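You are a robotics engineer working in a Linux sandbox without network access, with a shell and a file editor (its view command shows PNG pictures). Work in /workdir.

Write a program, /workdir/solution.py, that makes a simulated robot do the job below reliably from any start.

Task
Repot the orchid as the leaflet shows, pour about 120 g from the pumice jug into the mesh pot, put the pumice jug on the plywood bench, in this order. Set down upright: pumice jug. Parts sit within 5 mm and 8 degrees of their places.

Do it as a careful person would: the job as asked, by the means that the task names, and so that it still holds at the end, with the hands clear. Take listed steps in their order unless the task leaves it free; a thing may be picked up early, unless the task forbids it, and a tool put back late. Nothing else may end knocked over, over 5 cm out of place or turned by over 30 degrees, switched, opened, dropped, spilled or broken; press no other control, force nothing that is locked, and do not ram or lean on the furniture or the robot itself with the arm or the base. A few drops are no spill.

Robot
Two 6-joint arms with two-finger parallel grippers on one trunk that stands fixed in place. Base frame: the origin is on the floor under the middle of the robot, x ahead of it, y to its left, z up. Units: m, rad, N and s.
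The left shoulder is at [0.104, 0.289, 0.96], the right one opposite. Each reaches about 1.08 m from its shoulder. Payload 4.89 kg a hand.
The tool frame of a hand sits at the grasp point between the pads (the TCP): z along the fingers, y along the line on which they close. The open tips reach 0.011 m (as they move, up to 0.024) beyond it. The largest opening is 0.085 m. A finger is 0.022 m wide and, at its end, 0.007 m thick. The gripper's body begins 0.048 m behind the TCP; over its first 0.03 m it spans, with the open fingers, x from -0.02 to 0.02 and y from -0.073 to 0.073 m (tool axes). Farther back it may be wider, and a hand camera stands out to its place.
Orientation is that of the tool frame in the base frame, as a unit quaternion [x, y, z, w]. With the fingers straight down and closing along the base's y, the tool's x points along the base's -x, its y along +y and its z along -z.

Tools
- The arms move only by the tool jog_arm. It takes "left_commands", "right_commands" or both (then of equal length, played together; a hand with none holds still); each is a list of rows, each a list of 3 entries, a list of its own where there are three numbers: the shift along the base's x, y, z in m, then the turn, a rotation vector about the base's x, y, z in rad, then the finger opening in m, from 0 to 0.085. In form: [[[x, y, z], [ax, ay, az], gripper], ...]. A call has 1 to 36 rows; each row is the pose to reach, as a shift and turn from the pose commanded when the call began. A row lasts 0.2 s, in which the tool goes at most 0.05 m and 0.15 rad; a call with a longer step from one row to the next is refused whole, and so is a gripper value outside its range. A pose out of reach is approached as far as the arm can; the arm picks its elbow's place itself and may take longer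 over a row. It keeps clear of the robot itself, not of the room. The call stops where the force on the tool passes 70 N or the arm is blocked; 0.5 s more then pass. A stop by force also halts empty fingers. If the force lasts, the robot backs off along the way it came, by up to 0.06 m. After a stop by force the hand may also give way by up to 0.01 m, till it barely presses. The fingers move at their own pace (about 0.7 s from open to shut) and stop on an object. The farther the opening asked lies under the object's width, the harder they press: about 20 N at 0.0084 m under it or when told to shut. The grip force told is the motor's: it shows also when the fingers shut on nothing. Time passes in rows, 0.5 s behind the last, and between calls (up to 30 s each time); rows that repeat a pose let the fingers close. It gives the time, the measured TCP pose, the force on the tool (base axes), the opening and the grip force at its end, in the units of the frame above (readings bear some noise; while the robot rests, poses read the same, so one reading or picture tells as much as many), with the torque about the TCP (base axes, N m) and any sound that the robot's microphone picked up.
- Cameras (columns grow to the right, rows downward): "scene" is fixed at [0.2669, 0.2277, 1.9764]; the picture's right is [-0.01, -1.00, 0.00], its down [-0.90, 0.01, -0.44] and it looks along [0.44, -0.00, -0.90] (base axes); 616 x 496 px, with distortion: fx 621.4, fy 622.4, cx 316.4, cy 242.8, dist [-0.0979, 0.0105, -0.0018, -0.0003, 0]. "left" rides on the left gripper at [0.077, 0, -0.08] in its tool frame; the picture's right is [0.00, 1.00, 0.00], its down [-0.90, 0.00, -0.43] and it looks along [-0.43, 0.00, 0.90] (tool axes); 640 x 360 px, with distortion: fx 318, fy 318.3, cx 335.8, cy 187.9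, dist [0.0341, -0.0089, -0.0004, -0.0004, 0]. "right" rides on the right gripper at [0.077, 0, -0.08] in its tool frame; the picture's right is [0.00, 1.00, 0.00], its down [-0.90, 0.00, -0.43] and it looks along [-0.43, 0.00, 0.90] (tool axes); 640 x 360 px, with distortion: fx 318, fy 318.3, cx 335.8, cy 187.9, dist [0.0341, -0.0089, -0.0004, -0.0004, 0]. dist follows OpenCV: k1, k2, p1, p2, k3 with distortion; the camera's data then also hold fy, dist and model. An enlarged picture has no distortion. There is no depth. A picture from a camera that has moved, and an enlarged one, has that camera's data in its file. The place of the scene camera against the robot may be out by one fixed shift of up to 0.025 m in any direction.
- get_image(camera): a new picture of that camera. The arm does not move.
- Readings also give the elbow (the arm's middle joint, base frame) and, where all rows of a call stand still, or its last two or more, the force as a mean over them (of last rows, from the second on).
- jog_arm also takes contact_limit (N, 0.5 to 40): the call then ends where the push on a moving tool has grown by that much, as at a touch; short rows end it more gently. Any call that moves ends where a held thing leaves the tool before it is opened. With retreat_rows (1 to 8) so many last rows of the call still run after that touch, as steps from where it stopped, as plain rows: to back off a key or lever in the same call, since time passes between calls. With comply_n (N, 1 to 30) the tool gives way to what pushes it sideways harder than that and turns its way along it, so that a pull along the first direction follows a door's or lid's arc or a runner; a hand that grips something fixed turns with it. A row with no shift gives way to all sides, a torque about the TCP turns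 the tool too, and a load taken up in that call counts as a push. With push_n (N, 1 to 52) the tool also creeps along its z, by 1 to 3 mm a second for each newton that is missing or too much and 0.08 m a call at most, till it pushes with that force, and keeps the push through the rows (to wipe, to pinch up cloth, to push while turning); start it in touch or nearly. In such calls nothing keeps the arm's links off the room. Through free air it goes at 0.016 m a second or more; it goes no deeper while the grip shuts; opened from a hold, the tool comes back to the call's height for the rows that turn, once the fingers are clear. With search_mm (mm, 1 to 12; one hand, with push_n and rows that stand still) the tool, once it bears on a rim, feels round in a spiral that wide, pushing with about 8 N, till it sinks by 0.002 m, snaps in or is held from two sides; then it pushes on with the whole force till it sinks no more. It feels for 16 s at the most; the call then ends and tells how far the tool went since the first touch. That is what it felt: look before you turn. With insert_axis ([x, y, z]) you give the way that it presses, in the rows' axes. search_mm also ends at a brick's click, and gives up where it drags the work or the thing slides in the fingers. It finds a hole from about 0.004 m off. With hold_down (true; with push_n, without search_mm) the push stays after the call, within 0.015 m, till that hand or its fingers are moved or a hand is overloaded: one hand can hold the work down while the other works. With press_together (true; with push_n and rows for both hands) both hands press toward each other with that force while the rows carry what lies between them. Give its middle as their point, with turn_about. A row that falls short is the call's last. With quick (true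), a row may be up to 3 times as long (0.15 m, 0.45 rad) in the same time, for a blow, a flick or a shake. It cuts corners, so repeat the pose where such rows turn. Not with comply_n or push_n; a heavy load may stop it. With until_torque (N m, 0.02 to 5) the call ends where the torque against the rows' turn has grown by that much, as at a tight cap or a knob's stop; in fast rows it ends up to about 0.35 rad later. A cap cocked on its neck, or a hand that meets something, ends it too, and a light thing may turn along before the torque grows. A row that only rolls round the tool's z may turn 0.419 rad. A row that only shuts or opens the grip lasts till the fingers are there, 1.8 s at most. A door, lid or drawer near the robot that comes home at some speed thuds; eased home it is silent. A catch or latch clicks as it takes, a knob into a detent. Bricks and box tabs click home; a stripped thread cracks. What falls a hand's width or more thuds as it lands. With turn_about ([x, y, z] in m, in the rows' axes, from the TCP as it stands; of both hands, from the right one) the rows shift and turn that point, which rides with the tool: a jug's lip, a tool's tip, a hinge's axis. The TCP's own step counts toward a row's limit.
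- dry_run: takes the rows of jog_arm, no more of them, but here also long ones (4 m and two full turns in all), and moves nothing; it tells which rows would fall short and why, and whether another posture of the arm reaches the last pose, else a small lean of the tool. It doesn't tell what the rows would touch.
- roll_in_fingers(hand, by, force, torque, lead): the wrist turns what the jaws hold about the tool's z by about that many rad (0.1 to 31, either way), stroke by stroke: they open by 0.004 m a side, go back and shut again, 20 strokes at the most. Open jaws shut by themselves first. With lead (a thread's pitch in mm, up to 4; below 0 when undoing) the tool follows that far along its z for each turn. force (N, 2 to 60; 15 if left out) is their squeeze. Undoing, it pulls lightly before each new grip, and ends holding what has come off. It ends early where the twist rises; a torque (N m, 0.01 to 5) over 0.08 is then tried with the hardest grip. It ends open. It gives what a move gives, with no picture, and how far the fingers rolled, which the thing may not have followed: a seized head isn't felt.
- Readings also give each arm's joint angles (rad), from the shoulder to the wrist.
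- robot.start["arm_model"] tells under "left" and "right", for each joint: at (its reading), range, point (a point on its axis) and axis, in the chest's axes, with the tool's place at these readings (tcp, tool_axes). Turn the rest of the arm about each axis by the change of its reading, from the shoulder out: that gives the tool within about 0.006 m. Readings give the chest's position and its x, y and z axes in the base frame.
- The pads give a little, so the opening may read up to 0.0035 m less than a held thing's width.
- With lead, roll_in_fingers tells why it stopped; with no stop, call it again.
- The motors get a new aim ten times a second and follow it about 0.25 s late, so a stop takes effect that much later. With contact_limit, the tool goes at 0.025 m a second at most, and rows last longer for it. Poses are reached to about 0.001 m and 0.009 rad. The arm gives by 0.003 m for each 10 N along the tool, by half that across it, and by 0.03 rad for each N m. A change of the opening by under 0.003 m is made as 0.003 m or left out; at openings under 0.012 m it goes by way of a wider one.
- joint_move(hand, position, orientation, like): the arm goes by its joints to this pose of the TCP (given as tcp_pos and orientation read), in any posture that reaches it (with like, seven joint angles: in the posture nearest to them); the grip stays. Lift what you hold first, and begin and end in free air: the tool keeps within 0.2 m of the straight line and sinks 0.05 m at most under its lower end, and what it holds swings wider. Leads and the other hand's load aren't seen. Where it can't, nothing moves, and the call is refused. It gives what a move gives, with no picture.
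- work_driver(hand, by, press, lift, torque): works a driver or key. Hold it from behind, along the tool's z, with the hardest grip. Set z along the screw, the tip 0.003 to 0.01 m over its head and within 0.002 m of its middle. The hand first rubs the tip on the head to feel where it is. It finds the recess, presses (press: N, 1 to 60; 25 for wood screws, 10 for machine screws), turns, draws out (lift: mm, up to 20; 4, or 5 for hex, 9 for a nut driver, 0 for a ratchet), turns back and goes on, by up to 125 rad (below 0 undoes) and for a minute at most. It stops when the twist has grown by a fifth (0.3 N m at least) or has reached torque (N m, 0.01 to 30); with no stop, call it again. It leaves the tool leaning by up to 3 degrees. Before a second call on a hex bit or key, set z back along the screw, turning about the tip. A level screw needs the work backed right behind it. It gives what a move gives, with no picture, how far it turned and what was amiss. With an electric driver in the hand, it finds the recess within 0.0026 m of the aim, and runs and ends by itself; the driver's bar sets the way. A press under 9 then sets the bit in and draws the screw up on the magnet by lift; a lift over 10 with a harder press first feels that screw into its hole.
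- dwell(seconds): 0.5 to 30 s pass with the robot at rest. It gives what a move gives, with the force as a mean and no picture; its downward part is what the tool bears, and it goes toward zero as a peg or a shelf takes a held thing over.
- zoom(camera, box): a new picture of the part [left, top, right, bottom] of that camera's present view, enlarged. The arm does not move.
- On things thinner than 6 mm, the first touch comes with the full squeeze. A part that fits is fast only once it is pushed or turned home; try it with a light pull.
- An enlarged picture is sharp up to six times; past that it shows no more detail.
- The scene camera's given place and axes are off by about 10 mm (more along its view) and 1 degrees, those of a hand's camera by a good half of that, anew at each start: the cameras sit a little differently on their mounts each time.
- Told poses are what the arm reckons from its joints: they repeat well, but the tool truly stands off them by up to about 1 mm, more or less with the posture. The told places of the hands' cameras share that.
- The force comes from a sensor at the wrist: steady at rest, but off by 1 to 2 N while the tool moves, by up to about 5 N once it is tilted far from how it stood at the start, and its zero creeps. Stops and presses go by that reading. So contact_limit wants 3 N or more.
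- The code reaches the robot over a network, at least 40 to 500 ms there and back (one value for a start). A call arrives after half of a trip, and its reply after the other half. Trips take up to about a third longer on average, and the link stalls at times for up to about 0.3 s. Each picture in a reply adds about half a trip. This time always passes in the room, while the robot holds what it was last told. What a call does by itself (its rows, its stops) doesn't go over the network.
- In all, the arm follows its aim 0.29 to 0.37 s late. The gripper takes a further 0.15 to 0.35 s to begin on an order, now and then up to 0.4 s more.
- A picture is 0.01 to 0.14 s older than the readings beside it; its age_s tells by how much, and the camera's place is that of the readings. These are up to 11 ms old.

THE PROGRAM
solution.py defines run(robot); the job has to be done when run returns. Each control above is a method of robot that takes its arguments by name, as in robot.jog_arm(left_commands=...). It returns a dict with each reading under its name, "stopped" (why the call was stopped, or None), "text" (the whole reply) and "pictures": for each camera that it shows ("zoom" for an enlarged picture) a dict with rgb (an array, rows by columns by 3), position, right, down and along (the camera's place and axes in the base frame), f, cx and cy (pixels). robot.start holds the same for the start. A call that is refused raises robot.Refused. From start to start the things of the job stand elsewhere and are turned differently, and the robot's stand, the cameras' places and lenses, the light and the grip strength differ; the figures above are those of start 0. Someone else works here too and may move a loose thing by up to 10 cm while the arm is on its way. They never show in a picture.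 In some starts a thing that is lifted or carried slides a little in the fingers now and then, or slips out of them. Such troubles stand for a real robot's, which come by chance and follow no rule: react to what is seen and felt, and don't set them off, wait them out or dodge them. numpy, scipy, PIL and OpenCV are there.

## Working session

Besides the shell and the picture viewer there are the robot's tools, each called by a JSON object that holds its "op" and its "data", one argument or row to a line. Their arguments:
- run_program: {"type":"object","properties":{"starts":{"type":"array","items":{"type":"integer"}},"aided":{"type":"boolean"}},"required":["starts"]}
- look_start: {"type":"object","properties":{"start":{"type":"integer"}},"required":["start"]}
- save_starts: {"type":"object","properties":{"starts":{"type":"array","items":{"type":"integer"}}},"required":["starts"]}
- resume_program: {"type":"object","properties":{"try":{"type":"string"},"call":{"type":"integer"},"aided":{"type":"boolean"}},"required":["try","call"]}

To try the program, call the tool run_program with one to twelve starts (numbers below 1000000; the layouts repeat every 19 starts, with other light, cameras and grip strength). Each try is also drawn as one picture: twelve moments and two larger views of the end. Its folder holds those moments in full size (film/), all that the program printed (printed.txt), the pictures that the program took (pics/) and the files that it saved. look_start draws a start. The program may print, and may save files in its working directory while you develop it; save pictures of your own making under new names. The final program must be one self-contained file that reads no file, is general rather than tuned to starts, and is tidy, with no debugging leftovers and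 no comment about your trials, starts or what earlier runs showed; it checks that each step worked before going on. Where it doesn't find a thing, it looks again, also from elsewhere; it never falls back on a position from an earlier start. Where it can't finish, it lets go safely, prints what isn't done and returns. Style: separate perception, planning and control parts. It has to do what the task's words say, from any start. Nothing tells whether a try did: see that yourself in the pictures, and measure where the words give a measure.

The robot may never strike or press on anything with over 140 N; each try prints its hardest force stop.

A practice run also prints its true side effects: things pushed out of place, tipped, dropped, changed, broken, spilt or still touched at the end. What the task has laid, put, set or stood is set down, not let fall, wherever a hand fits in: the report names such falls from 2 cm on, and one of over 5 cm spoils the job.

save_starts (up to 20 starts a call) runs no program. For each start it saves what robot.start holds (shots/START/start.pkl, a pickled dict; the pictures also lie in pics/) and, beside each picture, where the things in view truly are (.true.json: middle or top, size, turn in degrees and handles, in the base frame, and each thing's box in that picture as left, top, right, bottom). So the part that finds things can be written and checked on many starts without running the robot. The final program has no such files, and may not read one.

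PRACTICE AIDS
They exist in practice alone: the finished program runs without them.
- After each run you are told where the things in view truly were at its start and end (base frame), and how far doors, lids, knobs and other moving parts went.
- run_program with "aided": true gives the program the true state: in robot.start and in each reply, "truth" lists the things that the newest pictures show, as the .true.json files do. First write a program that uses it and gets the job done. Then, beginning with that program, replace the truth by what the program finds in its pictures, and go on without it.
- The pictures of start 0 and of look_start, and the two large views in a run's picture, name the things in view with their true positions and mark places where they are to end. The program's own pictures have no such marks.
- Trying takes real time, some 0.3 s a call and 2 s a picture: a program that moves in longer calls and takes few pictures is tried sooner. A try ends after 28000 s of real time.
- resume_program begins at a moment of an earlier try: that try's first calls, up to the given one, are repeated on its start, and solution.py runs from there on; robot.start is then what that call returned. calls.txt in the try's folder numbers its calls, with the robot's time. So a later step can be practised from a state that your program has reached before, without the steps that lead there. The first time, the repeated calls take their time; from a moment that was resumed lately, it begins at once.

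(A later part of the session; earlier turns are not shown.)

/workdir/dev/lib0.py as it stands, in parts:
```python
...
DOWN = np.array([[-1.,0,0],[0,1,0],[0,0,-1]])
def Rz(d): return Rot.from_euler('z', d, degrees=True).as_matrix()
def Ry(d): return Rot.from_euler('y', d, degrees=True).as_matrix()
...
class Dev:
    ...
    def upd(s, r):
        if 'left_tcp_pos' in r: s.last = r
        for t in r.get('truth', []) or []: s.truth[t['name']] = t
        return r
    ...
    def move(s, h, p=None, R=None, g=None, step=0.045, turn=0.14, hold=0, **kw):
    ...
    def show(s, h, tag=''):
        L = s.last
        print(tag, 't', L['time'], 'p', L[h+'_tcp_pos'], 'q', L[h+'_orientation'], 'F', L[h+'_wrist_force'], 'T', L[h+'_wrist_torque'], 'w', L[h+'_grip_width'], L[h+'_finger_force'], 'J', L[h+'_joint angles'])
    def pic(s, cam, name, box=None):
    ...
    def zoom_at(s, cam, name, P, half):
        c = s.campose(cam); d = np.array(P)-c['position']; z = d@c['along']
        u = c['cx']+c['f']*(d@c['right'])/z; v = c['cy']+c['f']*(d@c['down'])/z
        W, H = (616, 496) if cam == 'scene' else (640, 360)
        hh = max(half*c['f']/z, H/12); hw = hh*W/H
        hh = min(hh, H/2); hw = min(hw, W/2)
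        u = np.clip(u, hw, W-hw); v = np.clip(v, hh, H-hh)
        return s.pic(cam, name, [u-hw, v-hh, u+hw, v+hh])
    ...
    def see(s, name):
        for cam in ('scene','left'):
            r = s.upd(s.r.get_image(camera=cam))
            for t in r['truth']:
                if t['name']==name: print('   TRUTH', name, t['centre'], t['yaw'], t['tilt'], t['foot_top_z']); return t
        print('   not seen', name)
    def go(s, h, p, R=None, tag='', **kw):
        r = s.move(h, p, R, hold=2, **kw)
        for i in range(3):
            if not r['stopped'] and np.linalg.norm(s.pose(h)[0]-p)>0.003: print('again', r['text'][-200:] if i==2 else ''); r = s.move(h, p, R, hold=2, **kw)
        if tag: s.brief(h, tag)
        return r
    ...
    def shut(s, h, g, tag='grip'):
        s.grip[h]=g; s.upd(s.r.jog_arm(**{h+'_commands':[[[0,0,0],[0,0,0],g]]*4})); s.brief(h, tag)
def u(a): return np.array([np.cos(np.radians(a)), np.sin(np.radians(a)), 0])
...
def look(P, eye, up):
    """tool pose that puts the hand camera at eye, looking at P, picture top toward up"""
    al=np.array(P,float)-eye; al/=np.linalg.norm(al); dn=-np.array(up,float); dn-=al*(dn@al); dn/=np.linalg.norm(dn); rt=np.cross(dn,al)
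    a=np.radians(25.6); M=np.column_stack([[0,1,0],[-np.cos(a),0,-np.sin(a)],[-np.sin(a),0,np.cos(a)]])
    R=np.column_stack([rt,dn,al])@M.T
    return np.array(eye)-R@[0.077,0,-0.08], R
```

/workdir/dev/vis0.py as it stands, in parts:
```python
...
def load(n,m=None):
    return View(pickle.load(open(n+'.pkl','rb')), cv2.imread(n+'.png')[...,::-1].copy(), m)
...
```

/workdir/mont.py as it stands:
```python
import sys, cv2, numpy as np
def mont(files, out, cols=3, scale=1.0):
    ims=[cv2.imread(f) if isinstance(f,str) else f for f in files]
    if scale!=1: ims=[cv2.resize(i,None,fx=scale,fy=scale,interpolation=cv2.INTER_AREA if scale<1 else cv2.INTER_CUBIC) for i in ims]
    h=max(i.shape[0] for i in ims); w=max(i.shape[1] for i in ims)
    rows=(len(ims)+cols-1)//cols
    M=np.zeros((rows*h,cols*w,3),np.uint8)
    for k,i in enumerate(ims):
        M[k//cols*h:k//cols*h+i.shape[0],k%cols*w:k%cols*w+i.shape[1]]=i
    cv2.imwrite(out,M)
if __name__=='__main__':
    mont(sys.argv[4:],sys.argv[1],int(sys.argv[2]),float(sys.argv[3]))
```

```bash
cd /workdir; cat dev/e5.py; cat dev/ba1.py; cat shots/0/pics/*scene*.true.json | head -c 5000
```

```text
def run(robot):
    d = Dev(robot); L='left'
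    d.move('right', [0.45,-0.45,1.2])
    C=np.array([0.78,0.211,0]); 
    c=d.T('pot riser'); a=-89-60
    R=Rz(a+180)@Ry(15)@DOWN
    p=c+u(a)*0.019; p[2]=0.773
    d.go(L,p+Z*0.3,R,g=0.016); d.go(L,p+Z*0.03); d.go(L,p,contact_limit=4,tag='down'); d.shut(L,0)
    d.go(L,p+Z*0.2,tag='up'); d.see('pot riser')
    q=C+u(-150)*0.019+Z*0.78; R=Rz(30)@Ry(15)@DOWN
    d.go(L,q+Z*0.2,R); d.go(L,q+Z*0.03,tag='pre'); r=d.go(L,q-Z*0.005,contact_limit=4,tag='down'); d.shut(L,0.013); d.go(L,q+Z*0.25); d.see('pot riser')
    c=d.T('mesh pot'); a=121
    R=Rz(a-90)@DOWN; p=c+u(a)*0.0625; p[2]=0.85
    d.go(L,p+Z*0.2,R,g=0.025); d.go(L,p+Z*0.04); d.go(L,p,contact_limit=4,tag='down'); d.shut(L,0); d.go(L,p+Z*0.17,tag='up'); d.see('mesh pot'); d.pic(L,'m0'); d.zoom_at('scene','m1',p+Z*0.13,0.08)
    q=C+u(a+180)*0.0625+Z*0.877
    d.go(L,(p+q)/2+Z*0.16,Rz(-90)@R); d.go(L,q+Z*0.14,Rz(-180)@R); t=d.see('mesh pot'); q[:2]+=C[:2]-t['centre'][:2]; d.go(L,q+Z*0.02,tag='pre'); d.go(L,q-Z*0.01,contact_limit=4,tag='down'); d.see('mesh pot'); d.shut(L,0.02); d.go(L,q+Z*0.2); C[:2]=d.see('mesh pot')['centre'][:2]
    c=d.T('air cone'); p=c.copy(); p[2]=0.79
    d.go(L,[0.7,0.25,1.1],Rz(-62)@DOWN); d.go(L,p+Z*0.3,Rz(-62)@DOWN,g=0.04); d.go(L,p+Z*0.04); d.go(L,p,contact_limit=4,tag='down'); d.shut(L,0.012); d.go(L,p+Z*0.3,tag='up'); d.see('air cone')
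    q=C+Z*0.82; d.go(L,q+Z*0.27); d.go(L,q+Z*0.05); d.go(L,q-Z*0.005,contact_limit=3,tag='down'); d.pic(L,'c3'); d.zoom_at('scene','c4',q+Z*0.05,0.07); d.see('air cone'); d.shut(L,0.027); d.go(L,q+Z*0.27); d.see('air cone'); d.see('mesh pot')
    c=np.array([0.7165,0.4168,0.74]); p=c+u(-73)*0.003+u(17)*0.003+Z*0.203; R=Rz(17+90)@DOWN
    d.go(L,[0.7,0.3,1.1],Rz(20)@DOWN,g=0.06); d.go(L,p+Z*0.15,R); d.go(L,p+Z*0.06); d.go(L,p,contact_limit=3,tag='down'); d.see('potbound orchid'); d.shut(L,0); d.see('potbound orchid'); d.zoom_at('scene','o0',c+Z*0.15,0.14)
    for k in (0.005,0.01,0.03,0.09,0.2): d.go(L,p+Z*k,step=0.01 if k<0.05 else 0.03,tag='lift')
    d.see('potbound orchid'); d.see('outgrown clear pot'); d.zoom_at('scene','o1',c+Z*0.33,0.14); d.pic(L,'o2')
    d.go(L,[0.65,0.1,1.2],R); d.go(L,[0.65,0.05,1.25],Rx(-75)@R,turn=0.08); d.zoom_at('scene','o3',[0.65,-0.08,1.2],0.07); d.go(L,[0.65,0.1,1.2],R,turn=0.08); d.see('potbound orchid')
import sys; sys.path[:0]=['/workdir/dev','/workdir']
from vis0 import *
d='runs/004_start10/'
P=dict(rx=.616,ry=.078,rz=.76,rR=.047,rr=.043,rh=.008,mx=.823,my=.034,mz=.845,mR=.0657,mr=.0597,cx=.78,cy=.211,cz=.856,cR=.0745,
 t1r=.047,t1a=np.pi,t1z=.845,t1R=.0074,t1i=.0048,t2r=.047,t2a=np.pi/3,t2z=.845,t2R=.0098,t2i=.0075,sr=.047,sa=-np.pi/3,sz=.845,sA=.0045,sB=.0135,sa2=.0025,sb2=.011,fz=.746,fr=.05)
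names=list(P); x=np.r_[np.load('/tmp/m10.npy'),list(P.values())]
def model(x):
    p=type('o',(),dict(zip(names,x[6:])))
    def at(r,a): return p.mx+r*np.cos(a),p.my+r*np.sin(a)
    M=dict(riser=[(circ(p.rx,p.ry,p.rz,p.rR),0),(circ(p.rx,p.ry,p.rz,p.rr),1),(circ(p.rx,p.ry,p.rz,p.rh,30),-1)],
     cover=[(circ(p.cx,p.cy,p.cz,p.cR),0),(circ(p.cx,p.cy,p.fz,p.fr),0)],
     mesh=[(circ(p.mx,p.my,p.mz,p.mR),0),(circ(p.mx,p.my,p.mz,p.mr),1),(circ(*at(p.t1r,p.t1a),p.t1z,p.t1R,30),-1),(circ(*at(p.t1r,p.t1a),p.t1z,p.t1i,30),1),
       (circ(*at(p.t2r,p.t2a),p.t2z,p.t2R,30),-1),(circ(*at(p.t2r,p.t2a),p.t2z,p.t2i,30),1),(rect(*at(p.sr,p.sa),p.sz,p.sa,p.sA,p.sB),-1),(rect(*at(p.sr,p.sa),p.sz,p.sa,p.sa2,p.sb2),1)])
    return {k:(np.concatenate([c[0][0] for c in v]),np.concatenate([c[0][1] for c in v]),np.concatenate([np.full(len(c[0][0]),-c[1]) for c in v])) for k,v in M.items()}
V=[(nm,load(d+f'cal{k}_{nm}')) for k in range(8) for nm in ('riser','mesh','cover')]
for reach in (.002,.0015,.001,.001):
    M=model(x); E=[edges(v.set(x[:6]),*M[nm],reach) for nm,v in V]
    def res(x,split=False):
        M=model(x); o=[(np.sum((v.set(x[:6]).project(M[nm][0])-e[0])*e[1],1)*np.mean((M[nm][0]-v.p)@v.R[:,2])/v.f[0]*1000)[e[2]] for (nm,v),e in zip(V,E)]
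        return o if split else np.concatenate(o)
    x=least_squares(res,x,loss='cauchy',f_scale=0.3,x_scale=0.001).x
    print(x[:6]*1000,np.median(abs(res(x))),len(res(x)))
print({n:round(float(v*1000),2) for n,v in zip(names,x[6:])})
print([round(float(np.median(abs(r))),2) for r in res(x,True)])
np.save('/tmp/m10b.npy',x[:6])
{"time_s": 0.0, "things": [{"name": "pot riser", "centre": [0.803, 0.106, 0.75], "size": [0.094, 0.094, 0.02], "yaw": -85.0, "tilt": 0, "foot_top_z": [0.74, 0.76], "box": [340, 255, 385, 299]}, {"name": "mesh pot", "centre": [1.034, -0.022, 0.793], "size": [0.126, 0.123, 0.105], "yaw": -64.0, "tilt": 0, "foot_top_z": [0.74, 0.845], "box": [389, 136, 451, 204]}, {"name": "air cone", "centre": [0.72, 0.225, 0.764], "size": [0.048, 0.048, 0.048], "yaw": -78.0, "tilt": 0, "foot_top_z": [0.74, 0.788], "box": [295, 305, 318, 327]}, {"name": "potbound orchid", "centre": [0.818, 0.441, 0.869], "size": [0.168, 0.056, 0.25], "yaw": -89.0, "tilt": 0, "foot_top_z": [0.744, 0.994], "box": [139, 207, 233, 283]}, {"name": "green cane", "centre": [0.738, 0.448, 0.846], "size": [0.007, 0.007, 0.2], "yaw": -90.0, "tilt": 2, "foot_top_z": [0.746, 0.946], "box": [181, 265, 198, 306]}, {"name": "water level gauge", "centre": [0.735, 0.401, 0.791], "size": [0.012, 0.012, 0.091], "yaw": -90.0, "tilt": 0, "foot_top_z": [0.746, 0.837], "box": [213, 291, 224, 307]}, {"name": "yellow name tag", "centre": [0.736, 0.351, 0.791], "size": [0.018, 0.002, 0.09], "yaw": -90.0, "tilt": 1, "foot_top_z": [0.746, 0.836], "box": [237, 291, 250, 304]}, {"name": "pumice jug", "centre": [0.76, -0.043, 0.803], "size": [0.123, 0.084, 0.125], "yaw": 111.0, "tilt": 0, "foot_top_z": [0.74, 0.865], "handles": [[0.741, 0.008, 0.811]], "box": [411, 250, 475, 310]}, {"name": "plywood bench", "top":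 [0.96, -0.079, 0.74], "size": [1.428, 0.69], "yaw": -90.0}]}
```

View /workdir/start0/pics/000_scene.png

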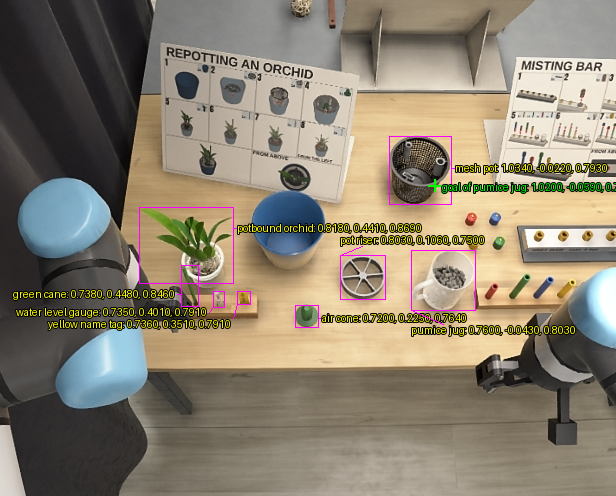

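```bash
cd /workdir; ls runs runs/007_start10 runs/004_start10 runs/005_start10 runs/006_start10; cat runs/007_start10/calls.txt | cut -c1-100 | tail -50; python3 - <<'E'
import pickle
s=pickle.load(open('shots/0/start.pkl','rb'))
print(s.keys()); print(s['arm_model']['left'])
print({k:v for k,v in s['pictures']['left'].items() if k!='rgb'})
E
```

```text
runs:
002_start0
003_start10
004_start10
005_start10
006_start10
007_start10
008_start9
009_start11
009_start16
009_start2
009_start3
009_start5
009_start7
009_start8
009_start9

runs/004_start10:
F.npy
cal0.pkl
cal0.png
cal0_cover.pkl
cal0_cover.png
cal0_mesh.pkl
cal0_mesh.png
cal0_riser.pkl
cal0_riser.png
cal1.pkl
cal1.png
cal1_cover.pkl
cal1_cover.png
cal1_mesh.pkl
cal1_mesh.png
cal1_riser.pkl
cal1_riser.png
cal2.pkl
cal2.png
cal2_cover.pkl
cal2_cover.png
cal2_mesh.pkl
cal2_mesh.png
cal2_riser.pkl
cal2_riser.png
cal3.pkl
cal3.png
cal3_cover.pkl
cal3_cover.png
cal3_mesh.pkl
cal3_mesh.png
cal3_riser.pkl
cal3_riser.png
cal4.pkl
cal4.png
cal4_cover.pkl
cal4_cover.png
cal4_mesh.pkl
cal4_mesh.png
cal4_riser.pkl
cal4_riser.png
cal5.pkl
cal5.png
cal5_cover.pkl
cal5_cover.png
cal5_mesh.pkl
cal5_mesh.png
cal5_riser.pkl
cal5_riser.png
cal6.pkl
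cal6.png
cal6_cover.pkl
cal6_cover.png
cal6_mesh.pkl
cal6_mesh.png
cal6_riser.pkl
cal6_riser.png
cal7.pkl
cal7.png
cal7_cover.pkl
cal7_cover.png
cal7_mesh.pkl
cal7_mesh.png
cal7_riser.pkl
cal7_riser.png
calls.txt
film
film.png
leaf.pkl
leaf.png
leaf_a.pkl
leaf_a.png
pics
printed.txt
side.pkl
side.png
side2.pkl
side2.png
side_cone.pkl
side_cone.png
side_cover.pkl
side_cover.png
side_gauge.pkl
side_gauge.png
side_jug.pkl
side_jug.png
side_mesh.pkl
side_mesh.png
side_orch.pkl
side_orch.png
side_orch2.pkl
side_orch2.png
solution.py

runs/005_start10:
c0.pkl
c0.png
c1.pkl
c1.png
c2.pkl
c2.png
c3.pkl
c3.png
c4.pkl
c4.png
calls.txt
film
film.png
l920.pkl
l920.png
l950.pkl
l950.png
l985.pkl
l985.png
m0.pkl
m0.png
m1.pkl
m1.png
m2.pkl
m2.png
m3.pkl
m3.png
m40.pkl
m40.png
m41.pkl
m41.png
m42.pkl
m42.png
pics
printed.txt
r0.pkl
r0.png
r1.pkl
r1.png
r2.pkl
r2.png
r3.pkl
r3.png
r4.pkl
r4.png
solution.py

runs/006_start10:
calls.txt
film
film.png
o0.pkl
o0.png
o1.pkl
o1.png
o10.pkl
o10.png
o2.pkl
o2.png
o3.pkl
o3.png
o4.pkl
o4.png
o5.pkl
o5.png
o6.pkl
o6.png
o7.pkl
o7.png
o8.pkl
o8.png
o9.pkl
o9.png
pics
printed.txt
solution.py

runs/007_start10:
c3.pkl
c3.png
c4.pkl
c4.png
calls.txt
film
film.png
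m0.pkl
m0.png
m1.pkl
m1.png
o0.pkl
o0.png
o1.pkl
o1.png
o2.pkl
o2.png
o3.pkl
o3.png
pics
printed.txt
solution.py
21 36.6 s get_image
22 36.8 s zoom
23 40.4 s jog_arm
24 43.9 s jog_arm
25 44.0 s get_image
26 45.8 s jog_arm
27 47.2 s jog_arm
28 47.3 s get_image
29 49.3 s jog_arm
30 51.4 s jog_arm
31 51.5 s get_image
32 54.9 s jog_arm
33 57.0 s jog_arm
34 59.3 s jog_arm
35 62.1 s jog_arm
36 64.2 s jog_arm
37 66.7 s jog_arm
38 66.8 s get_image
39 69.4 s jog_arm
40 71.5 s jog_arm
41 74.5 s jog_arm
42 74.6 s get_image
43 74.8 s zoom
44 75.0 s get_image
45 77.4 s jog_arm
46 79.7 s jog_arm
47 79.8 s get_image
48 80.0 s get_image
49 83.4 s jog_arm
50 86.7 s jog_arm
51 88.2 s jog_arm
52 91.8 s jog_arm
53 91.9 s get_image
54 94.1 s jog_arm
55 94.2 s get_image
56 94.4 s zoom
57 95.8 s jog_arm
58 97.1 s jog_arm
59 98.8 s jog_arm
60 100.3 s jog_arm
61 102.2 s jog_arm
62 102.4 s get_image
63 102.5 s get_image
64 102.7 s zoom
65 103.1 s get_image
66 105.9 s jog_arm
67 110.4 s jog_arm
68 110.5 s zoom
69 115.1 s jog_arm
70 115.2 s get_image
dict_keys(['stopped', 'text', 'time', 'left_tcp_pos', 'left_orientation', 'left_wrist_force', 'left_wrist_torque', 'left_grip_width', 'left_finger_force', 'left_joint angles', 'left_elbow', 'right_tcp_pos', 'right_orientation', 'right_wrist_force', 'right_wrist_torque', 'right_grip_width', 'right_finger_force', 'right_joint angles', 'right_elbow', 'chest position', 'chest axes', 'pictures', 'arm_model'])
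{'at': [-0.32271, -0.04992, 0.0, 1.45875, 1.41005, 1.5701, -0.32306], 'range': [[-2.96706, 2.96706], [-1.65806, 1.95477], [0.0, 0.0], [0.03491, 2.86234], [-1.15192, 4.76475], [-2.96706, 2.96706], [-3.05433, 3.05433]], 'point': [[0.06, 0.42, 0.0], [0.1038, 0.2891, 0.0], [0.1038, 0.2891, 0.0], [0.0421, 0.4066, 0.4245], [0.409, 0.5293, 0.4877], [0.4493, 0.4089, 0.4877], [0.5442, 0.4405, 0.3878]], 'axis': [[0.0, 0.0, -1.0], [-0.3171, 0.9484, 0.0], [0.0, 0.0, 0.0], [-0.3171, 0.9484, 0.0], [0.3171, -0.9484, 0.0], [0.9484, 0.3171, 0.0013], [-0.0014, 0.0002, 1.0]], 'slides': [False, False, False, False, False, False, False], 'tcp': [0.5444, 0.4405, 0.2458], 'tool_axes': [[-1.0, 0.0004, -0.0014], [0.0004, 1.0, -0.0002], [0.0014, -0.0002, -1.0]]}
{'position': array([0.4679, 0.4406, 1.2854]), 'right': array([ 2.e-04,  1.e+00, -6.e-04]), 'down': array([9.016e-01, 1.000e-04, 4.326e-01]), 'along': array([ 4.326e-01, -6.000e-04, -9.016e-01]), 'f': 318.0, 'cx': 335.8, 'cy': 187.9, 'fy': 318.3, 'dist': array([ 0.0341, -0.0089, -0.0004, -0.0004,  0.    ]), 'model': 'radial', 'age_s': 0.03}
```

```bash
cd /workdir; python3 mont.py /tmp/a.png 2 1 runs/004_start10/leaf.png runs/004_start10/leaf_a.png runs/004_start10/side_jug.png runs/004_start10/side_gauge.png runs/004_start10/side_mesh.png runs/004_start10/side_orch.png
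```

```text
(no output)
```

View /tmp/a.png

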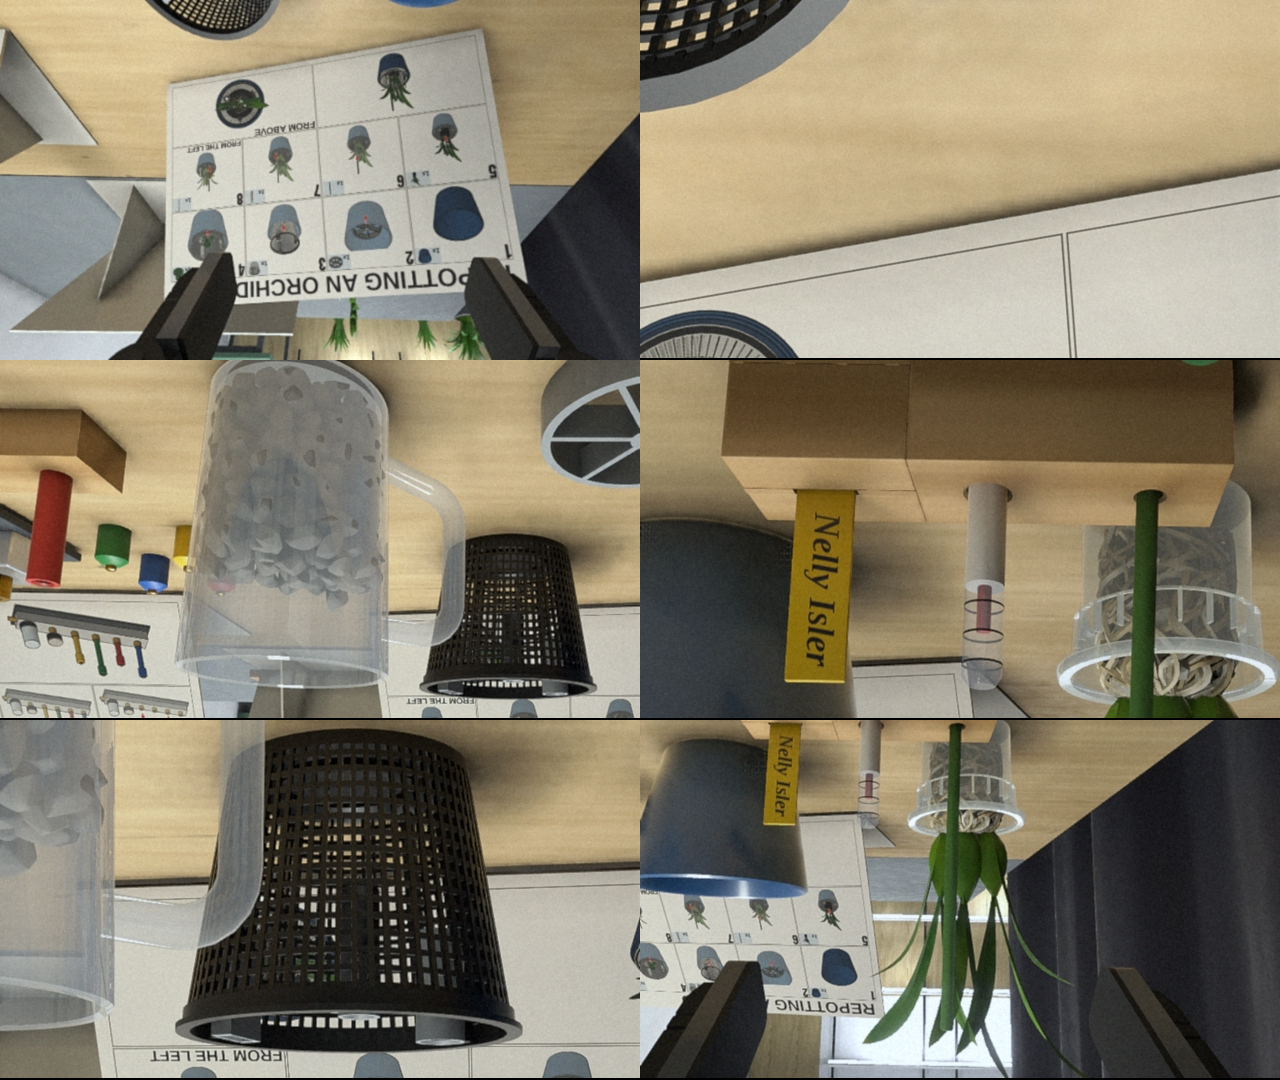

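```bash
cd /workdir; python3 - <<'E'
import json,glob
for s in range(19):
    T={}
    for f in glob.glob(f'shots/{s}/pics/*.true.json'):
        for t in json.load(open(f))['things']: T[t['name']]=t
    b=T['plywood bench']['top']; C=(round(b[0]-.08,3),round(b[1]+.34,3))
    o=[f'{s:2d} C{C}']
    for n,k in (('pot riser','ris'),('mesh pot','mesh'),('air cone','cone'),('potbound orchid','orch'),('pumice jug','jug')):
        if n in T: o.append(f"{k} {T[n]['centre'][0]:.2f},{T[n]['centre'][1]:.2f},{T[n]['yaw']:.0f}")
        else: o.append(k+' -')
    print(' | '.join(o))
E
cat > dev/e7.py <<'E'
def run(robot):
    d = Dev(robot); L='left'
    d.move('right', [0.45,-0.45,1.2])
    def weigh(tag):
        r=d.upd(robot.dwell(seconds=2)); print('W',tag,r['time'],r['left_mean force'],r['left_wrist_torque'],r['left_grip_width'])
    t=d.see('pumice jug'); yaw=t['yaw']; c=np.array(t['centre'])-0.019*u(yaw); c[2]=0.74
    print(c,yaw)
    a=yaw+180
    k=min((-90,90,270,-270),key=lambda k:abs(a+k-(-20-yaw+160)/2*0))
    p=c+u(a)*0.0405+Z*0.127
    R=Rz(a+k)@DOWN
    d.go(L,p+Z*0.2,R,g=0.025); weigh('e high'); d.go(L,p+Z*0.05); weigh('e'); d.go(L,p+Z*0.2); weigh('e high'); d.go(L,p+Z*0.05); weigh('e')
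    d.go(L,p,contact_limit=4,tag='down'); d.shut(L,0); d.go(L,p+Z*0.05); weigh('full'); d.see('pumice jug'); d.go(L,p+Z*0.2); weigh('full high'); d.go(L,p+Z*0.05); weigh('full')
    turn=(160-yaw+180)%360-180
    print('turn',turn,a+k)
    J=np.array([0.68,0.0,0.74]); q=J+u(a+turn)*0.0405+Z*0.127
    d.go(L,p+Z*0.17); d.go(L,q+Z*0.17,Rz(turn)@R); weigh('turned'); d.go(L,q+Z*0.02); d.go(L,q-Z*0.005,contact_limit=5,tag='set'); d.shut(L,0.025); d.go(L,q+Z*0.15); d.see('pumice jug')
E
cat dev/lib0.py dev/e7.py > solution.py
```

```text
 0 C(0.88, 0.261) | ris 0.80,0.11,-85 | mesh 1.03,-0.02,-64 | cone 0.72,0.23,-78 | orch 0.82,0.44,-89 | jug 0.76,-0.04,111
 1 C(0.78, 0.261) | ris 0.62,0.13,-97 | mesh 0.78,0.06,93 | cone 0.62,0.26,-49 | orch 0.74,0.50,-90 | jug 0.62,-0.02,-82
 2 C(0.78, 0.161) | ris 0.61,0.03,-88 | mesh 0.85,-0.11,-166 | cone 0.92,0.29,63 | orch 0.73,0.39,-103 | jug 0.64,-0.10,180
 3 C(0.73, 0.161) | ris 0.54,0.01,180 | mesh 0.76,-0.03,69 | cone 0.59,0.47,-160 | orch 0.73,0.38,-61 | jug 0.58,-0.15,20
 4 C(0.73, 0.261) | ris 0.56,0.07,163 | mesh 0.76,0.06,-107 | cone 0.60,0.19,-157 | orch 0.77,0.49,-96 | jug 0.57,-0.07,173
 5 C(0.78, 0.161) | ris 0.55,-0.03,100 | mesh 0.78,-0.01,-177 | cone 0.65,0.15,-56 | orch 0.74,0.34,-72 | jug 0.73,-0.15,6
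 6 C(0.88, 0.161) | ris 0.66,0.20,101 | mesh 0.93,-0.05,-73 | cone 0.70,0.41,-64 | orch 0.90,0.39,-125 | jug 0.77,-0.06,-123
 7 C(0.68, 0.161) | ris 0.53,0.07,-95 | mesh 0.69,-0.11,-75 | cone 0.63,0.03,-89 | orch 0.73,0.37,-122 | jug 0.45,-0.13,-119Traceback (most recent call last):
  File "<stdin>", line 6, in <module>
KeyError: 'plywood bench'
```

```bash
cd /workdir; cat > dev/lay.py <<'E'
import json,glob
def layout(s):
    T={}
    for f in glob.glob(f'/workdir/shots/{s}/pics/*.true.json'):
        for t in json.load(open(f))['things']: T[t['name']]=t
    return T
if __name__=='__main__':
  for s in range(8,19):
    T=layout(s)
    C=None
    if 'plywood bench' in T: b=T['plywood bench']['top']; C=(round(b[0]-.08,3),round(b[1]+.34,3))
    o=[f'{s:2d} C{C}']
    for n,k in (('pot riser','ris'),('mesh pot','mesh'),('air cone','cone'),('potbound orchid','orch'),('pumice jug','jug'),('water level gauge','gau')):
        if n in T: o.append(f"{k} {T[n]['centre'][0]:.2f},{T[n]['centre'][1]:.2f},{T[n]['yaw']:.0f}")
        else: o.append(k+' -')
    print(' | '.join(o))
E
python3 dev/lay.py
```

```text
 8 CNone | ris 0.50,0.01,-35 | mesh 0.71,-0.07,175 | cone 0.48,0.23,-15 | orch 0.76,0.45,-80 | jug 0.69,0.07,-1 | gau 0.54,0.35,-90
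 9 CNone | ris 0.50,0.10,-126 | mesh 0.70,-0.13,71 | cone 0.46,0.23,88 | orch 0.72,0.37,-97 | jug 0.51,-0.16,167 | gau 0.54,0.30,-90
10 C(0.78, 0.211) | ris 0.62,0.08,-89 | mesh 0.82,0.03,90 | cone 0.55,0.40,-74 | orch 0.72,0.42,-73 | jug 0.63,-0.06,73 | gau 0.64,0.35,-90
11 C(0.78, 0.161) | ris 0.65,-0.01,52 | mesh 0.80,0.00,-4 | cone 0.62,0.16,55 | orch 0.74,0.39,-122 | jug 0.62,-0.14,177 | gau 0.64,0.30,-90
12 C(0.88, 0.161) | ris 0.70,0.03,-34 | mesh 0.86,-0.01,-172 | cone 0.79,0.28,96 | orch 0.96,0.36,-88 | jug 0.72,-0.14,-85 | gau 0.73,0.30,-90
13 C(0.78, 0.161) | ris 0.58,0.08,-85 | mesh 0.81,-0.10,19 | cone 0.66,0.18,-51 | orch 0.84,0.35,-75 | jug 0.62,-0.15,-13 | gau 0.64,0.30,-90
14 C(0.83, 0.211) | ris 0.67,0.07,-65 | mesh 0.88,0.02,-90 | cone 0.67,0.18,46 | orch 0.85,0.41,-87 | jug 0.69,-0.08,88 | gau 0.69,0.35,-90
15 C(0.83, 0.261) | ris 0.68,0.23,-95 | mesh 0.85,0.06,105 | cone 0.74,0.43,47 | orch 0.83,0.50,-99 | jug 0.68,-0.04,-150 | gau 0.69,0.40,-90
16 C(0.73, 0.161) | ris 0.60,0.01,-8 | mesh 0.76,-0.06,92 | cone 0.56,0.14,42 | orch 0.73,0.39,-119 | jug 0.57,-0.15,-130 | gau 0.58,0.30,-90
17 C(0.73, 0.161) | ris 0.57,0.08,-126 | mesh 0.89,-0.05,168 | cone 0.75,-0.11,18 | orch 0.70,0.37,-112 | jug 0.56,-0.14,31 | gau 0.58,0.30,-90
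18 C(0.88, 0.161) | ris 0.72,0.07,-176 | mesh 0.96,-0.05,-156 | cone 0.66,0.38,-28 | orch 0.83,0.38,-71 | jug 0.78,-0.06,88 | gau 0.73,0.30,-90
```

{"op": "run_program", "data": {
  "starts": [10],
  "aided": true
}}

```text
start 10: the program ran to its end; ended at 56 s after 27 calls; force stops 0; side effects: none; picture: runs/010_start10/film.png
truly, at the start (base frame, m): pot riser middle [0.616, 0.078, 0.75], turned -89.0 degrees; mesh pot middle [0.823, 0.034, 0.793], turned 90.0 degrees; air cone middle [0.548, 0.402, 0.764], turned -74.0 degrees; potbound orchid middle [0.716, 0.42, 0.869], turned -73.0 degrees; green cane middle [0.638, 0.398, 0.846], turned -90.0 degrees; water level gauge middle [0.635, 0.351, 0.791], turned -90.0 degrees; yellow name tag middle [0.636, 0.301, 0.791], turned -90.0 degrees; pumice jug middle [0.627, -0.059, 0.803], turned 73.0 degrees; plywood bench top [0.86, -0.129, 0.74], turned -90.0 degrees
truly, at the end (base frame, m): pot riser middle [0.616, 0.078, 0.75], turned -89.0 degrees; mesh pot middle [0.823, 0.034, 0.793], turned 90.0 degrees; air cone middle [0.548, 0.402, 0.764], turned -74.0 degrees; potbound orchid middle [0.716, 0.42, 0.869], turned -73.0 degrees; green cane middle [0.638, 0.398, 0.846], turned -90.0 degrees; water level gauge middle [0.635, 0.351, 0.791], turned -90.0 degrees; yellow name tag middle [0.636, 0.301, 0.791], turned -90.0 degrees; pumice jug middle [0.666, 0.005, 0.803], turned 159.0 degrees; plywood bench top [0.86, -0.129, 0.74], turned -90.0 degrees; red riser middle [0.65, -0.204, 0.784], turned -90.0 degrees; yellow mist nozzle middle [0.78, -0.194, 0.755], turned -90.0 degrees; glazed cover pot middle [0.78, 0.211, 0.798], turned -90.0 degrees; green riser middle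 [0.65, -0.256, 0.807], turned -90.0 degrees; red mist nozzle middle [0.84, -0.194, 0.755], turned -90.0 degrees; green mist nozzle middle [0.78, -0.249, 0.755], turned -90.0 degrees; blue riser middle [0.65, -0.308, 0.799], turned -90.0 degrees
   TRUTH pumice jug [0.627, -0.059, 0.803] 73.0 0 [0.74, 0.865]
[ 0.6214 -0.0772  0.74  ] 73.0
W e high 8.6 [-0.83, 0.68, -0.65] [-0.1, -0.1, 0.0] 0.0248
W e 13.2 [-0.53, -0.45, -0.01] [0.03, -0.07, 0.0] 0.0248
W e high 17.7 [-0.45, 0.85, -0.48] [-0.09, -0.06, -0.02] 0.0248
W e 22.2 [-0.34, 0.31, 0.18] [-0.08, -0.09, 0.01] 0.0248
down 25.3 [0.6097, -0.1159, 0.8672] F [-1.12, -0.54, -0.3] T [0.07, -0.15, 0.0] w 0.0248 0.0 []
grip 27.4 [0.6099, -0.1158, 0.8679] F [-0.49, 0.56, 0.79] T [0.31, -0.12, -0.01] w 0.0056 42.4 []
W full 31.6 [-0.42, -0.32, -3.65] [-0.06, -0.01, -0.02] 0.0056
   TRUTH pumice jug [0.626, -0.062, 0.849] 72.0 2 [0.785, 0.914]
W full high 36.3 [-0.47, 0.32, -3.01] [-0.07, 0.0, 0.0] 0.0056
W full 40.9 [-0.67, -0.23, -3.89] [-0.08, -0.09, 0.0] 0.0056
turn 87.0 -17.0
W turned 48.5 [-1.17, -0.41, -2.85] [-0.01, -0.27, 0.0] 0.0056
STOP stopped in row 2 (left hand): the force on the tool changed by as much as w
set 52.2 [0.7178, -0.0138, 0.8694] F [-0.8, 0.3, -2.1] T [-0.07, -0.16, 0.0] w 0.0056 42.1 []
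grip 54.1 [0.7178, -0.0138, 0.8695] F [-0.54, -0.1, -0.47] T [0.05, -0.08, 0.01] w 0.0248 0.1 []
   TRUTH pumice jug [0.666, 0.005, 0.803] 159.0 0 [0.74, 0.865]
```

```bash
cd /workdir; cat > dev/e8.py <<'E'
def run(robot):
    d = Dev(robot); L='left'
    def W():
        r=d.upd(robot.dwell(seconds=1)); return r['left_mean force']
    d.go(L,[0.6,0.15,1.1],DOWN)
    def series(tag,rows,n=10):
        F=[]
        for i in range(n):
            d.upd(robot.jog_arm(left_commands=rows)); F.append(W())
        F=np.array(F); print(tag,'z',F[:,2],'sd',F.std(0),'sd diff',np.diff(F,axis=0).std(0))
    z=[0,0,0]
    series('rest',[[z,z,0.025]]*2)
    series('fingers',[[z,z,0.005]]*3+[[z,z,0.025]]*3)
    for a in (0.0005,0.002,0.01,0.045):
        series(f'z{a}',[[[0,0,a],z,0.025],[[0,0,a],z,0.025],[z,z,0.025]])
    series('slow 10mm',[[[0,0,0.001*min(k,20-k)],z,0.025] for k in range(1,21)])
    for a in (0.005,0.03,0.14):
        series(f'r{a}',[[z,[0,a,0],0.025],[z,[0,a,0],0.025],[z,z,0.025]])
    series('slow r.14',[[z,[0,0.014*min(k,20-k),0],0.025] for k in range(1,21)])
    p0=np.array(d.last['left_tcp_pos'])
    for k in range(6):
        d.upd(robot.jog_arm(left_commands=[[[0.0003,0,0],z,0.025]]*2)); print((np.array(d.last['left_tcp_pos'])-p0)*1000,end=' ')
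    for k in range(6):
        d.upd(robot.jog_arm(left_commands=[[[-0.0003,0,0],z,0.025]]*2)); print((np.array(d.last['left_tcp_pos'])-p0)*1000,end=' ')
    print(p0)
E
cat dev/lib0.py dev/e8.py > solution.py
```

```text
(no output)
```

{"op": "resume_program", "data": {
  "try": "010_start10",
  "call": 27,
  "aided": true
}}

```text
start 10: the program ran to its end; ended at 478 s after 233 calls; force stops 0; side effects: none; picture: runs/011_start10/film.png
truly, at the start (base frame, m): pot riser middle [0.616, 0.078, 0.75], turned -89.0 degrees; mesh pot middle [0.823, 0.034, 0.793], turned 90.0 degrees; air cone middle [0.548, 0.402, 0.764], turned -74.0 degrees; potbound orchid middle [0.716, 0.42, 0.869], turned -73.0 degrees; green cane middle [0.638, 0.398, 0.846], turned -90.0 degrees; water level gauge middle [0.635, 0.351, 0.791], turned -90.0 degrees; yellow name tag middle [0.636, 0.301, 0.791], turned -90.0 degrees; pumice jug middle [0.627, -0.059, 0.803], turned 73.0 degrees; plywood bench top [0.86, -0.129, 0.74], turned -90.0 degrees
truly, at the end (base frame, m): pot riser middle [0.616, 0.078, 0.75], turned -89.0 degrees; mesh pot middle [0.823, 0.034, 0.793], turned 90.0 degrees; air cone middle [0.548, 0.402, 0.764], turned -74.0 degrees; potbound orchid middle [0.716, 0.42, 0.869], turned -73.0 degrees; green cane middle [0.638, 0.398, 0.846], turned -90.0 degrees; water level gauge middle [0.635, 0.351, 0.791], turned -90.0 degrees; yellow name tag middle [0.636, 0.301, 0.791], turned -90.0 degrees; pumice jug middle [0.666, 0.005, 0.803], turned 159.0 degrees; plywood bench top [0.86, -0.129, 0.74], turned -90.0 degrees; glazed cover pot middle [0.78, 0.211, 0.798], turned -90.0 degrees; outgrown clear pot middle [0.717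, 0.416, 0.776], turned -73.0 degrees
rest z [-0.56 -0.5  -0.53 -0.55 -0.51 -0.52 -0.53 -0.52 -0.55 -0.55] sd [0.0242 0.0196 0.0189] sd diff [0.0175 0.0309 0.0292]
fingers z [-0.5  -0.52 -0.46 -0.47 -0.46 -0.43 -0.45 -0.43 -0.5  -0.46] sd [0.0293 0.0259 0.0286] sd diff [0.0221 0.0281 0.0369]
z0.0005 z [-0.14 -0.53  0.09  0.   -0.37 -0.52 -0.15 -0.3   0.01 -0.72] sd [0.3679 0.1922 0.256 ] sd diff [0.4383 0.339  0.4021]
z0.002 z [-0.68 -0.79 -0.14  0.41 -0.48 -0.82 -0.56  1.   -0.07 -0.99] sd [0.2109 0.3296 0.5918] sd diff [0.2504 0.4796 0.8251]
z0.01 z [-0.38  0.34 -0.43  0.37  0.56 -0.66 -0.34  0.06  0.79 -0.55] sd [0.3208 0.3777 0.4869] sd diff [0.5485 0.4899 0.8072]
z0.045 z [-0.3  -0.57 -0.8  -0.6  -0.28  0.03  0.04  0.03 -0.45  0.11] sd [0.2365 0.4584 0.3054] sd diff [0.3211 0.5614 0.3144]
slow 10mm z [-0.21 -0.73 -0.47  0.37 -0.39 -0.86 -0.53 -0.78 -0.09 -0.2 ] sd [0.1844 0.4855 0.3537] sd diff [0.3065 0.5818 0.5272]
r0.005 z [-0.22 -0.13 -0.15 -0.12 -0.16 -0.14 -0.17 -0.23 -0.23 -0.21] sd [0.0192 0.0143 0.0405] sd diff [0.0291 0.0179 0.0425]
r0.03 z [-0.57 -1.12 -0.87 -0.66 -1.09 -0.67 -0.17 -0.54 -0.71 -0.83] sd [0.2883 0.2949 0.2636] sd diff [0.3822 0.3056 0.3641]
r0.14 z [-0.64 -0.27 -0.7  -0.96 -0.6  -1.04 -0.33 -0.54 -0.64 -1.06] sd [0.4326 0.3933 0.2593] sd diff [0.5358 0.5632 0.3983]
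slow r.14 z [-0.44 -0.71 -0.54 -0.01 -0.71 -0.19 -0.9  -0.88 -0.36 -1.04] sd [0.3748 0.2876 0.3137] sd diff [0.5612 0.4062 0.5099]
[0. 0. 0.] [ 1.  -0.5  0. ] [ 1.  -0.5  0. ] [ 1.  -0.5  0. ] [ 2.2  0.4 -0.1] [2.2 0.4 0. ] [2.2 0.3 0. ] [ 1.  -0.4  0. ] [ 1.  -0.4 -0.1] [ 1.  -0.4 -0.1] [ 1.  -0.4 -0.1] [ 0.1  0.1 -0.1] [0.6001 0.1499 1.1   ]
```

```bash
cd /workdir; cat > dev/e9.py <<'E'
def run(robot):
    d = Dev(robot); L='left'
    def W(s=1.5):
        r=d.upd(robot.dwell(seconds=s)); return r['left_mean force'][2]
    J=np.array([0.666,0.005,0.74])-0.019*u(159); az=-21; tilt=20
    R=Rz(az)@Ry(-90+tilt)@DOWN
    p=J-u(az)*0.073+Z*0.084
    d.go(L,[0.58,0.05,1.05],Rz(az)@DOWN,g=0.04); d.go(L,p-R[:,2]*0.06+Z*0.1,R,tag='pre'); d.show(L); d.go(L,p-R[:,2]*0.06); d.pic(L,'j0'); d.go(L,p,contact_limit=4,tag='in'); d.show(L)
    def weigh():
        d.go(L,p+Z*0.004); a=W(); d.shut(L,0.02,''); b=W(); print('WEIGHT',b-a); d.see('pumice jug'); d.go(L,p); d.shut(L,0)
    d.shut(L,0); d.pic(L,'j1')
    for k in (0.002,0.004,0.006,0.01): d.go(L,p+Z*k,tag='lift'); d.see('pumice jug')
    weigh(); weigh()
    d.go(L,p+Z*0.15,tag='up'); d.see('pumice jug'); d.pic(L,'j2')
    # lip in tool frame
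    lip=R.T@(J+u(az)*0.042+Z*0.125-p)
    C=np.array([0.78,0.211,0]); Q=C+np.array([-0.03,0,0.885])
    def pose(t,h=0):
        Rt=Ry(t)@Rz(-az)@R; return Q+Z*h-Rt@lip,Rt
    d.go(L,*pose(0,0.13),tag='over')
    d.go(L,*pose(30,0.10)); 
    for t in (45,55,60,65,70,75,80,85,90,95):
        d.go(L,*pose(t,max(0,(70-t)*0.0025)),turn=0.03); f=[W(0.5) for i in range(4)]
        print(t,f,[l for l in d.last['text'].split('\n') if 'sound' in l or 'hear' in l]); d.zoom_at('scene',f'p{t}',Q+Z*0.02,0.11)
    d.pic(L,'j3'); d.show(L)
    d.go(L,*pose(70)); d.go(L,*pose(30,0.1)); d.go(L,*pose(0,0.13)); d.go(L,p+Z*0.15,R); d.go(L,p+Z*0.02); weigh(); d.shut(L,0.04); d.go(L,p-R[:,2]*0.06); d.pic(L,'j4')
    d.go(L,*look(C+Z*0.76,C+np.array([-0.03,0,1.08]),[-1,0,0])); d.pic(L,'j5'); d.zoom_at(L,'j6',C+Z*0.77,0.07)
E
cat dev/lib0.py dev/e9.py > solution.py
```

```text
(no output)
```

{"op": "resume_program", "data": {
  "try": "010_start10",
  "call": 27,
  "aided": true
}}

```text
start 10: the program ran to its end; ended at 200 s after 113 calls; force stops 0; side effects: none; picture: runs/012_start10/film.png
truly, at the start (base frame, m): pot riser middle [0.616, 0.078, 0.75], turned -89.0 degrees; mesh pot middle [0.823, 0.034, 0.793], turned 90.0 degrees; air cone middle [0.548, 0.402, 0.764], turned -74.0 degrees; potbound orchid middle [0.716, 0.42, 0.869], turned -73.0 degrees; green cane middle [0.638, 0.398, 0.846], turned -90.0 degrees; water level gauge middle [0.635, 0.351, 0.791], turned -90.0 degrees; yellow name tag middle [0.636, 0.301, 0.791], turned -90.0 degrees; pumice jug middle [0.627, -0.059, 0.803], turned 73.0 degrees; plywood bench top [0.86, -0.129, 0.74], turned -90.0 degrees
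truly, at the end (base frame, m): pot riser middle [0.616, 0.078, 0.75], turned -89.0 degrees; mesh pot middle [0.823, 0.034, 0.793], turned 90.0 degrees; air cone middle [0.548, 0.402, 0.764], turned -74.0 degrees; potbound orchid middle [0.716, 0.42, 0.869], turned -73.0 degrees; green cane middle [0.638, 0.398, 0.846], turned -90.0 degrees; water level gauge middle [0.635, 0.351, 0.791], turned -90.0 degrees; yellow name tag middle [0.636, 0.301, 0.791], turned -90.0 degrees; pumice jug middle [0.661, 0.008, 0.803], turned 159.0 degrees; plywood bench top [0.86, -0.129, 0.74], turned -90.0 degrees; glazed cover pot middle [0.78, 0.211, 0.798], turned -90.0 degrees; outgrown clear pot middle [0.717, 0.416, 0.776], turned -73.0 degrees; leaflet middle [1.055, 0.127, 0.873], turned -78.0 degrees
07, -0.19, 0.23] w 0.04 0.1 J [0.45, 0.97, 0.0, 2.016, 4.21, 1.651, 0.026]
grip 70.2 [0.6151, 0.0242, 0.8247] F [-3.21, -0.46, 0.02] T [0.08, -0.16, 0.22] w 0.0104 44.3 []
lift 71.7 [0.6159, 0.0238, 0.825] F [-3.06, -0.96, -2.12] T [0.13, 0.01, 0.24] w 0.0104 43.7 []
   TRUTH pumice jug [0.667, 0.005, 0.803] 159.0 0 [0.74, 0.866]
lift 73.2 [0.6158, 0.0251, 0.8282] F [-2.33, -0.81, -2.52] T [0.15, -0.06, 0.27] w 0.0104 44.2 []
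   TRUTH pumice jug [0.667, 0.006, 0.806] 159.0 0 [0.743, 0.869]
lift 74.7 [0.6158, 0.0241, 0.8297] F [-2.91, -0.78, -2.63] T [0.14, 0.01, 0.2] w 0.0104 43.9 []
   TRUTH pumice jug [0.666, 0.005, 0.807] 159.0 0 [0.744, 0.87]
lift 76.2 [0.6155, 0.0245, 0.8344] F [-2.31, -0.51, -2.71] T [0.13, -0.02, 0.19] w 0.0104 43.7 []
   TRUTH pumice jug [0.666, 0.005, 0.813] 159.0 0 [0.75, 0.875]
 81.7 [0.6152, 0.0244, 0.8283] F [-2.43, -0.48, -0.13] T [0.09, -0.09, 0.15] w 0.0196 0.0 []
WEIGHT 2.7399999999999998
   TRUTH pumice jug [0.664, 0.006, 0.803] 159.0 0 [0.74, 0.865]
grip 87.3 [0.6152, 0.0244, 0.8245] F [-2.18, -0.28, 0.59] T [0.08, -0.03, 0.14] w 0.0104 43.7 []
 92.6 [0.6163, 0.0242, 0.8278] F [-2.4, -0.95, -0.72] T [0.12, -0.11, 0.25] w 0.0196 0.0 []
WEIGHT 2.34
   TRUTH pumice jug [0.662, 0.007, 0.803] 159.0 0 [0.74, 0.865]
grip 98.4 [0.6154, 0.0244, 0.8237] F [-2.57, -0.36, 0.67] T [0.08, -0.06, 0.17] w 0.0104 43.6 []
up 100.3 [0.6153, 0.0243, 0.9738] F [-2.33, -0.6, -2.81] T [0.11, -0.03, 0.14] w 0.0104 44.0 []
   TRUTH pumice jug [0.662, 0.007, 0.952] 160.0 0 [0.889, 1.015]
over 102.8 [0.6346, 0.2114, 0.974] F [-1.66, -0.38, -2.0] T [0.11, 0.15, 0.22] w 0.0104 43.5 []
45 [-1.85, -1.85, -1.84, -1.86] []
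55 [-2.23, -2.28, -2.27, -2.27] []
60 [-2.53, -2.56, -2.55, -2.58] []
65 [-2.95, -2.97, -2.99, -2.93] []
70 [-2.75, -2.69, -2.71, -2.71] []
75 [-3.49, -3.48, -3.46, -3.49] []
80 [-3.3, -3.3, -3.32, -3.31] []
85 [-3.58, -3.63, -3.62, -3.61] []
90 [-3.51, -3.49, -3.54, -3.54] []
95 [-2.49, -2.46, -2.47, -2.46] []
 t 170.9 p [0.7195, 0.2111, 1.0029] q [0.001, 0.976, 0.0, -0.216] F [-0.6, 0.7, -2.4] T [-0.11, -0.13, 0.05] w 0.0104 43.2 J [0.098, 0.77, 0.0, 0.805, 1.14, 1.531, 0.087]
 186.9 [0.6155, 0.0247, 0.8284] F [-2.31, -0.06, 0.03] T [0.12, -0.05, 0.15] w 0.0196 0.0 []
WEIGHT 1.69
   TRUTH pumice jug [0.661, 0.01, 0.803] 158.0 0 [0.74, 0.865]
grip 192.6 [0.6155, 0.0245, 0.8246] F [-2.12, 0.04, 0.35] T [0.04, -0.11, 0.15] w 0.0104 44.0 []
grip 194.8 [0.6155, 0.0246, 0.8246] F [-3.07, -0.24, 0.57] T [0.12, -0.09, 0.23] w 0.0407 0.1 []
```

```bash
cd /workdir; r=runs/012_start10; head -8 $r/printed.txt | cut -c1-250; python3 mont.py /tmp/a.png 3 0.75 $r/p70.png $r/p80.png $r/p85.png $r/p90.png $r/p95.png $r/j1.png $r/j3.png $r/j5.png $r/j6.png
```

```text
pre 62.6 [0.5629, 0.0449, 0.9448] F [-2.69, -0.2, 0.94] T [0.1, -0.11, 0.19] w 0.04 0.1 []
 t 62.6 p [0.5629, 0.0449, 0.9448] q [0.15, 0.805, -0.104, 0.565] F [-2.6, -0.4, 0.3] T [0.1, -0.11, 0.19] w 0.04 0.1 J [0.461, 0.609, 0.0, 2.239, 4.072, 1.66, 0.03]
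in 68.0 [0.6151, 0.0242, 0.8247] F [-3.18, -0.45, -0.05] T [0.07, -0.19, 0.23] w 0.04 0.1 []
 t 68.0 p [0.6151, 0.0242, 0.8247] q [0.149, 0.805, -0.103, 0.565] F [-3.1, -0.6, -0.2] T [0.07, -0.19, 0.23] w 0.04 0.1 J [0.45, 0.97, 0.0, 2.016, 4.21, 1.651, 0.026]
grip 70.2 [0.6151, 0.0242, 0.8247] F [-3.21, -0.46, 0.02] T [0.08, -0.16, 0.22] w 0.0104 44.3 []
lift 71.7 [0.6159, 0.0238, 0.825] F [-3.06, -0.96, -2.12] T [0.13, 0.01, 0.24] w 0.0104 43.7 []
   TRUTH pumice jug [0.667, 0.005, 0.803] 159.0 0 [0.74, 0.866]
lift 73.2 [0.6158, 0.0251, 0.8282] F [-2.33, -0.81, -2.52] T [0.15, -0.06, 0.27] w 0.0104 44.2 []
```

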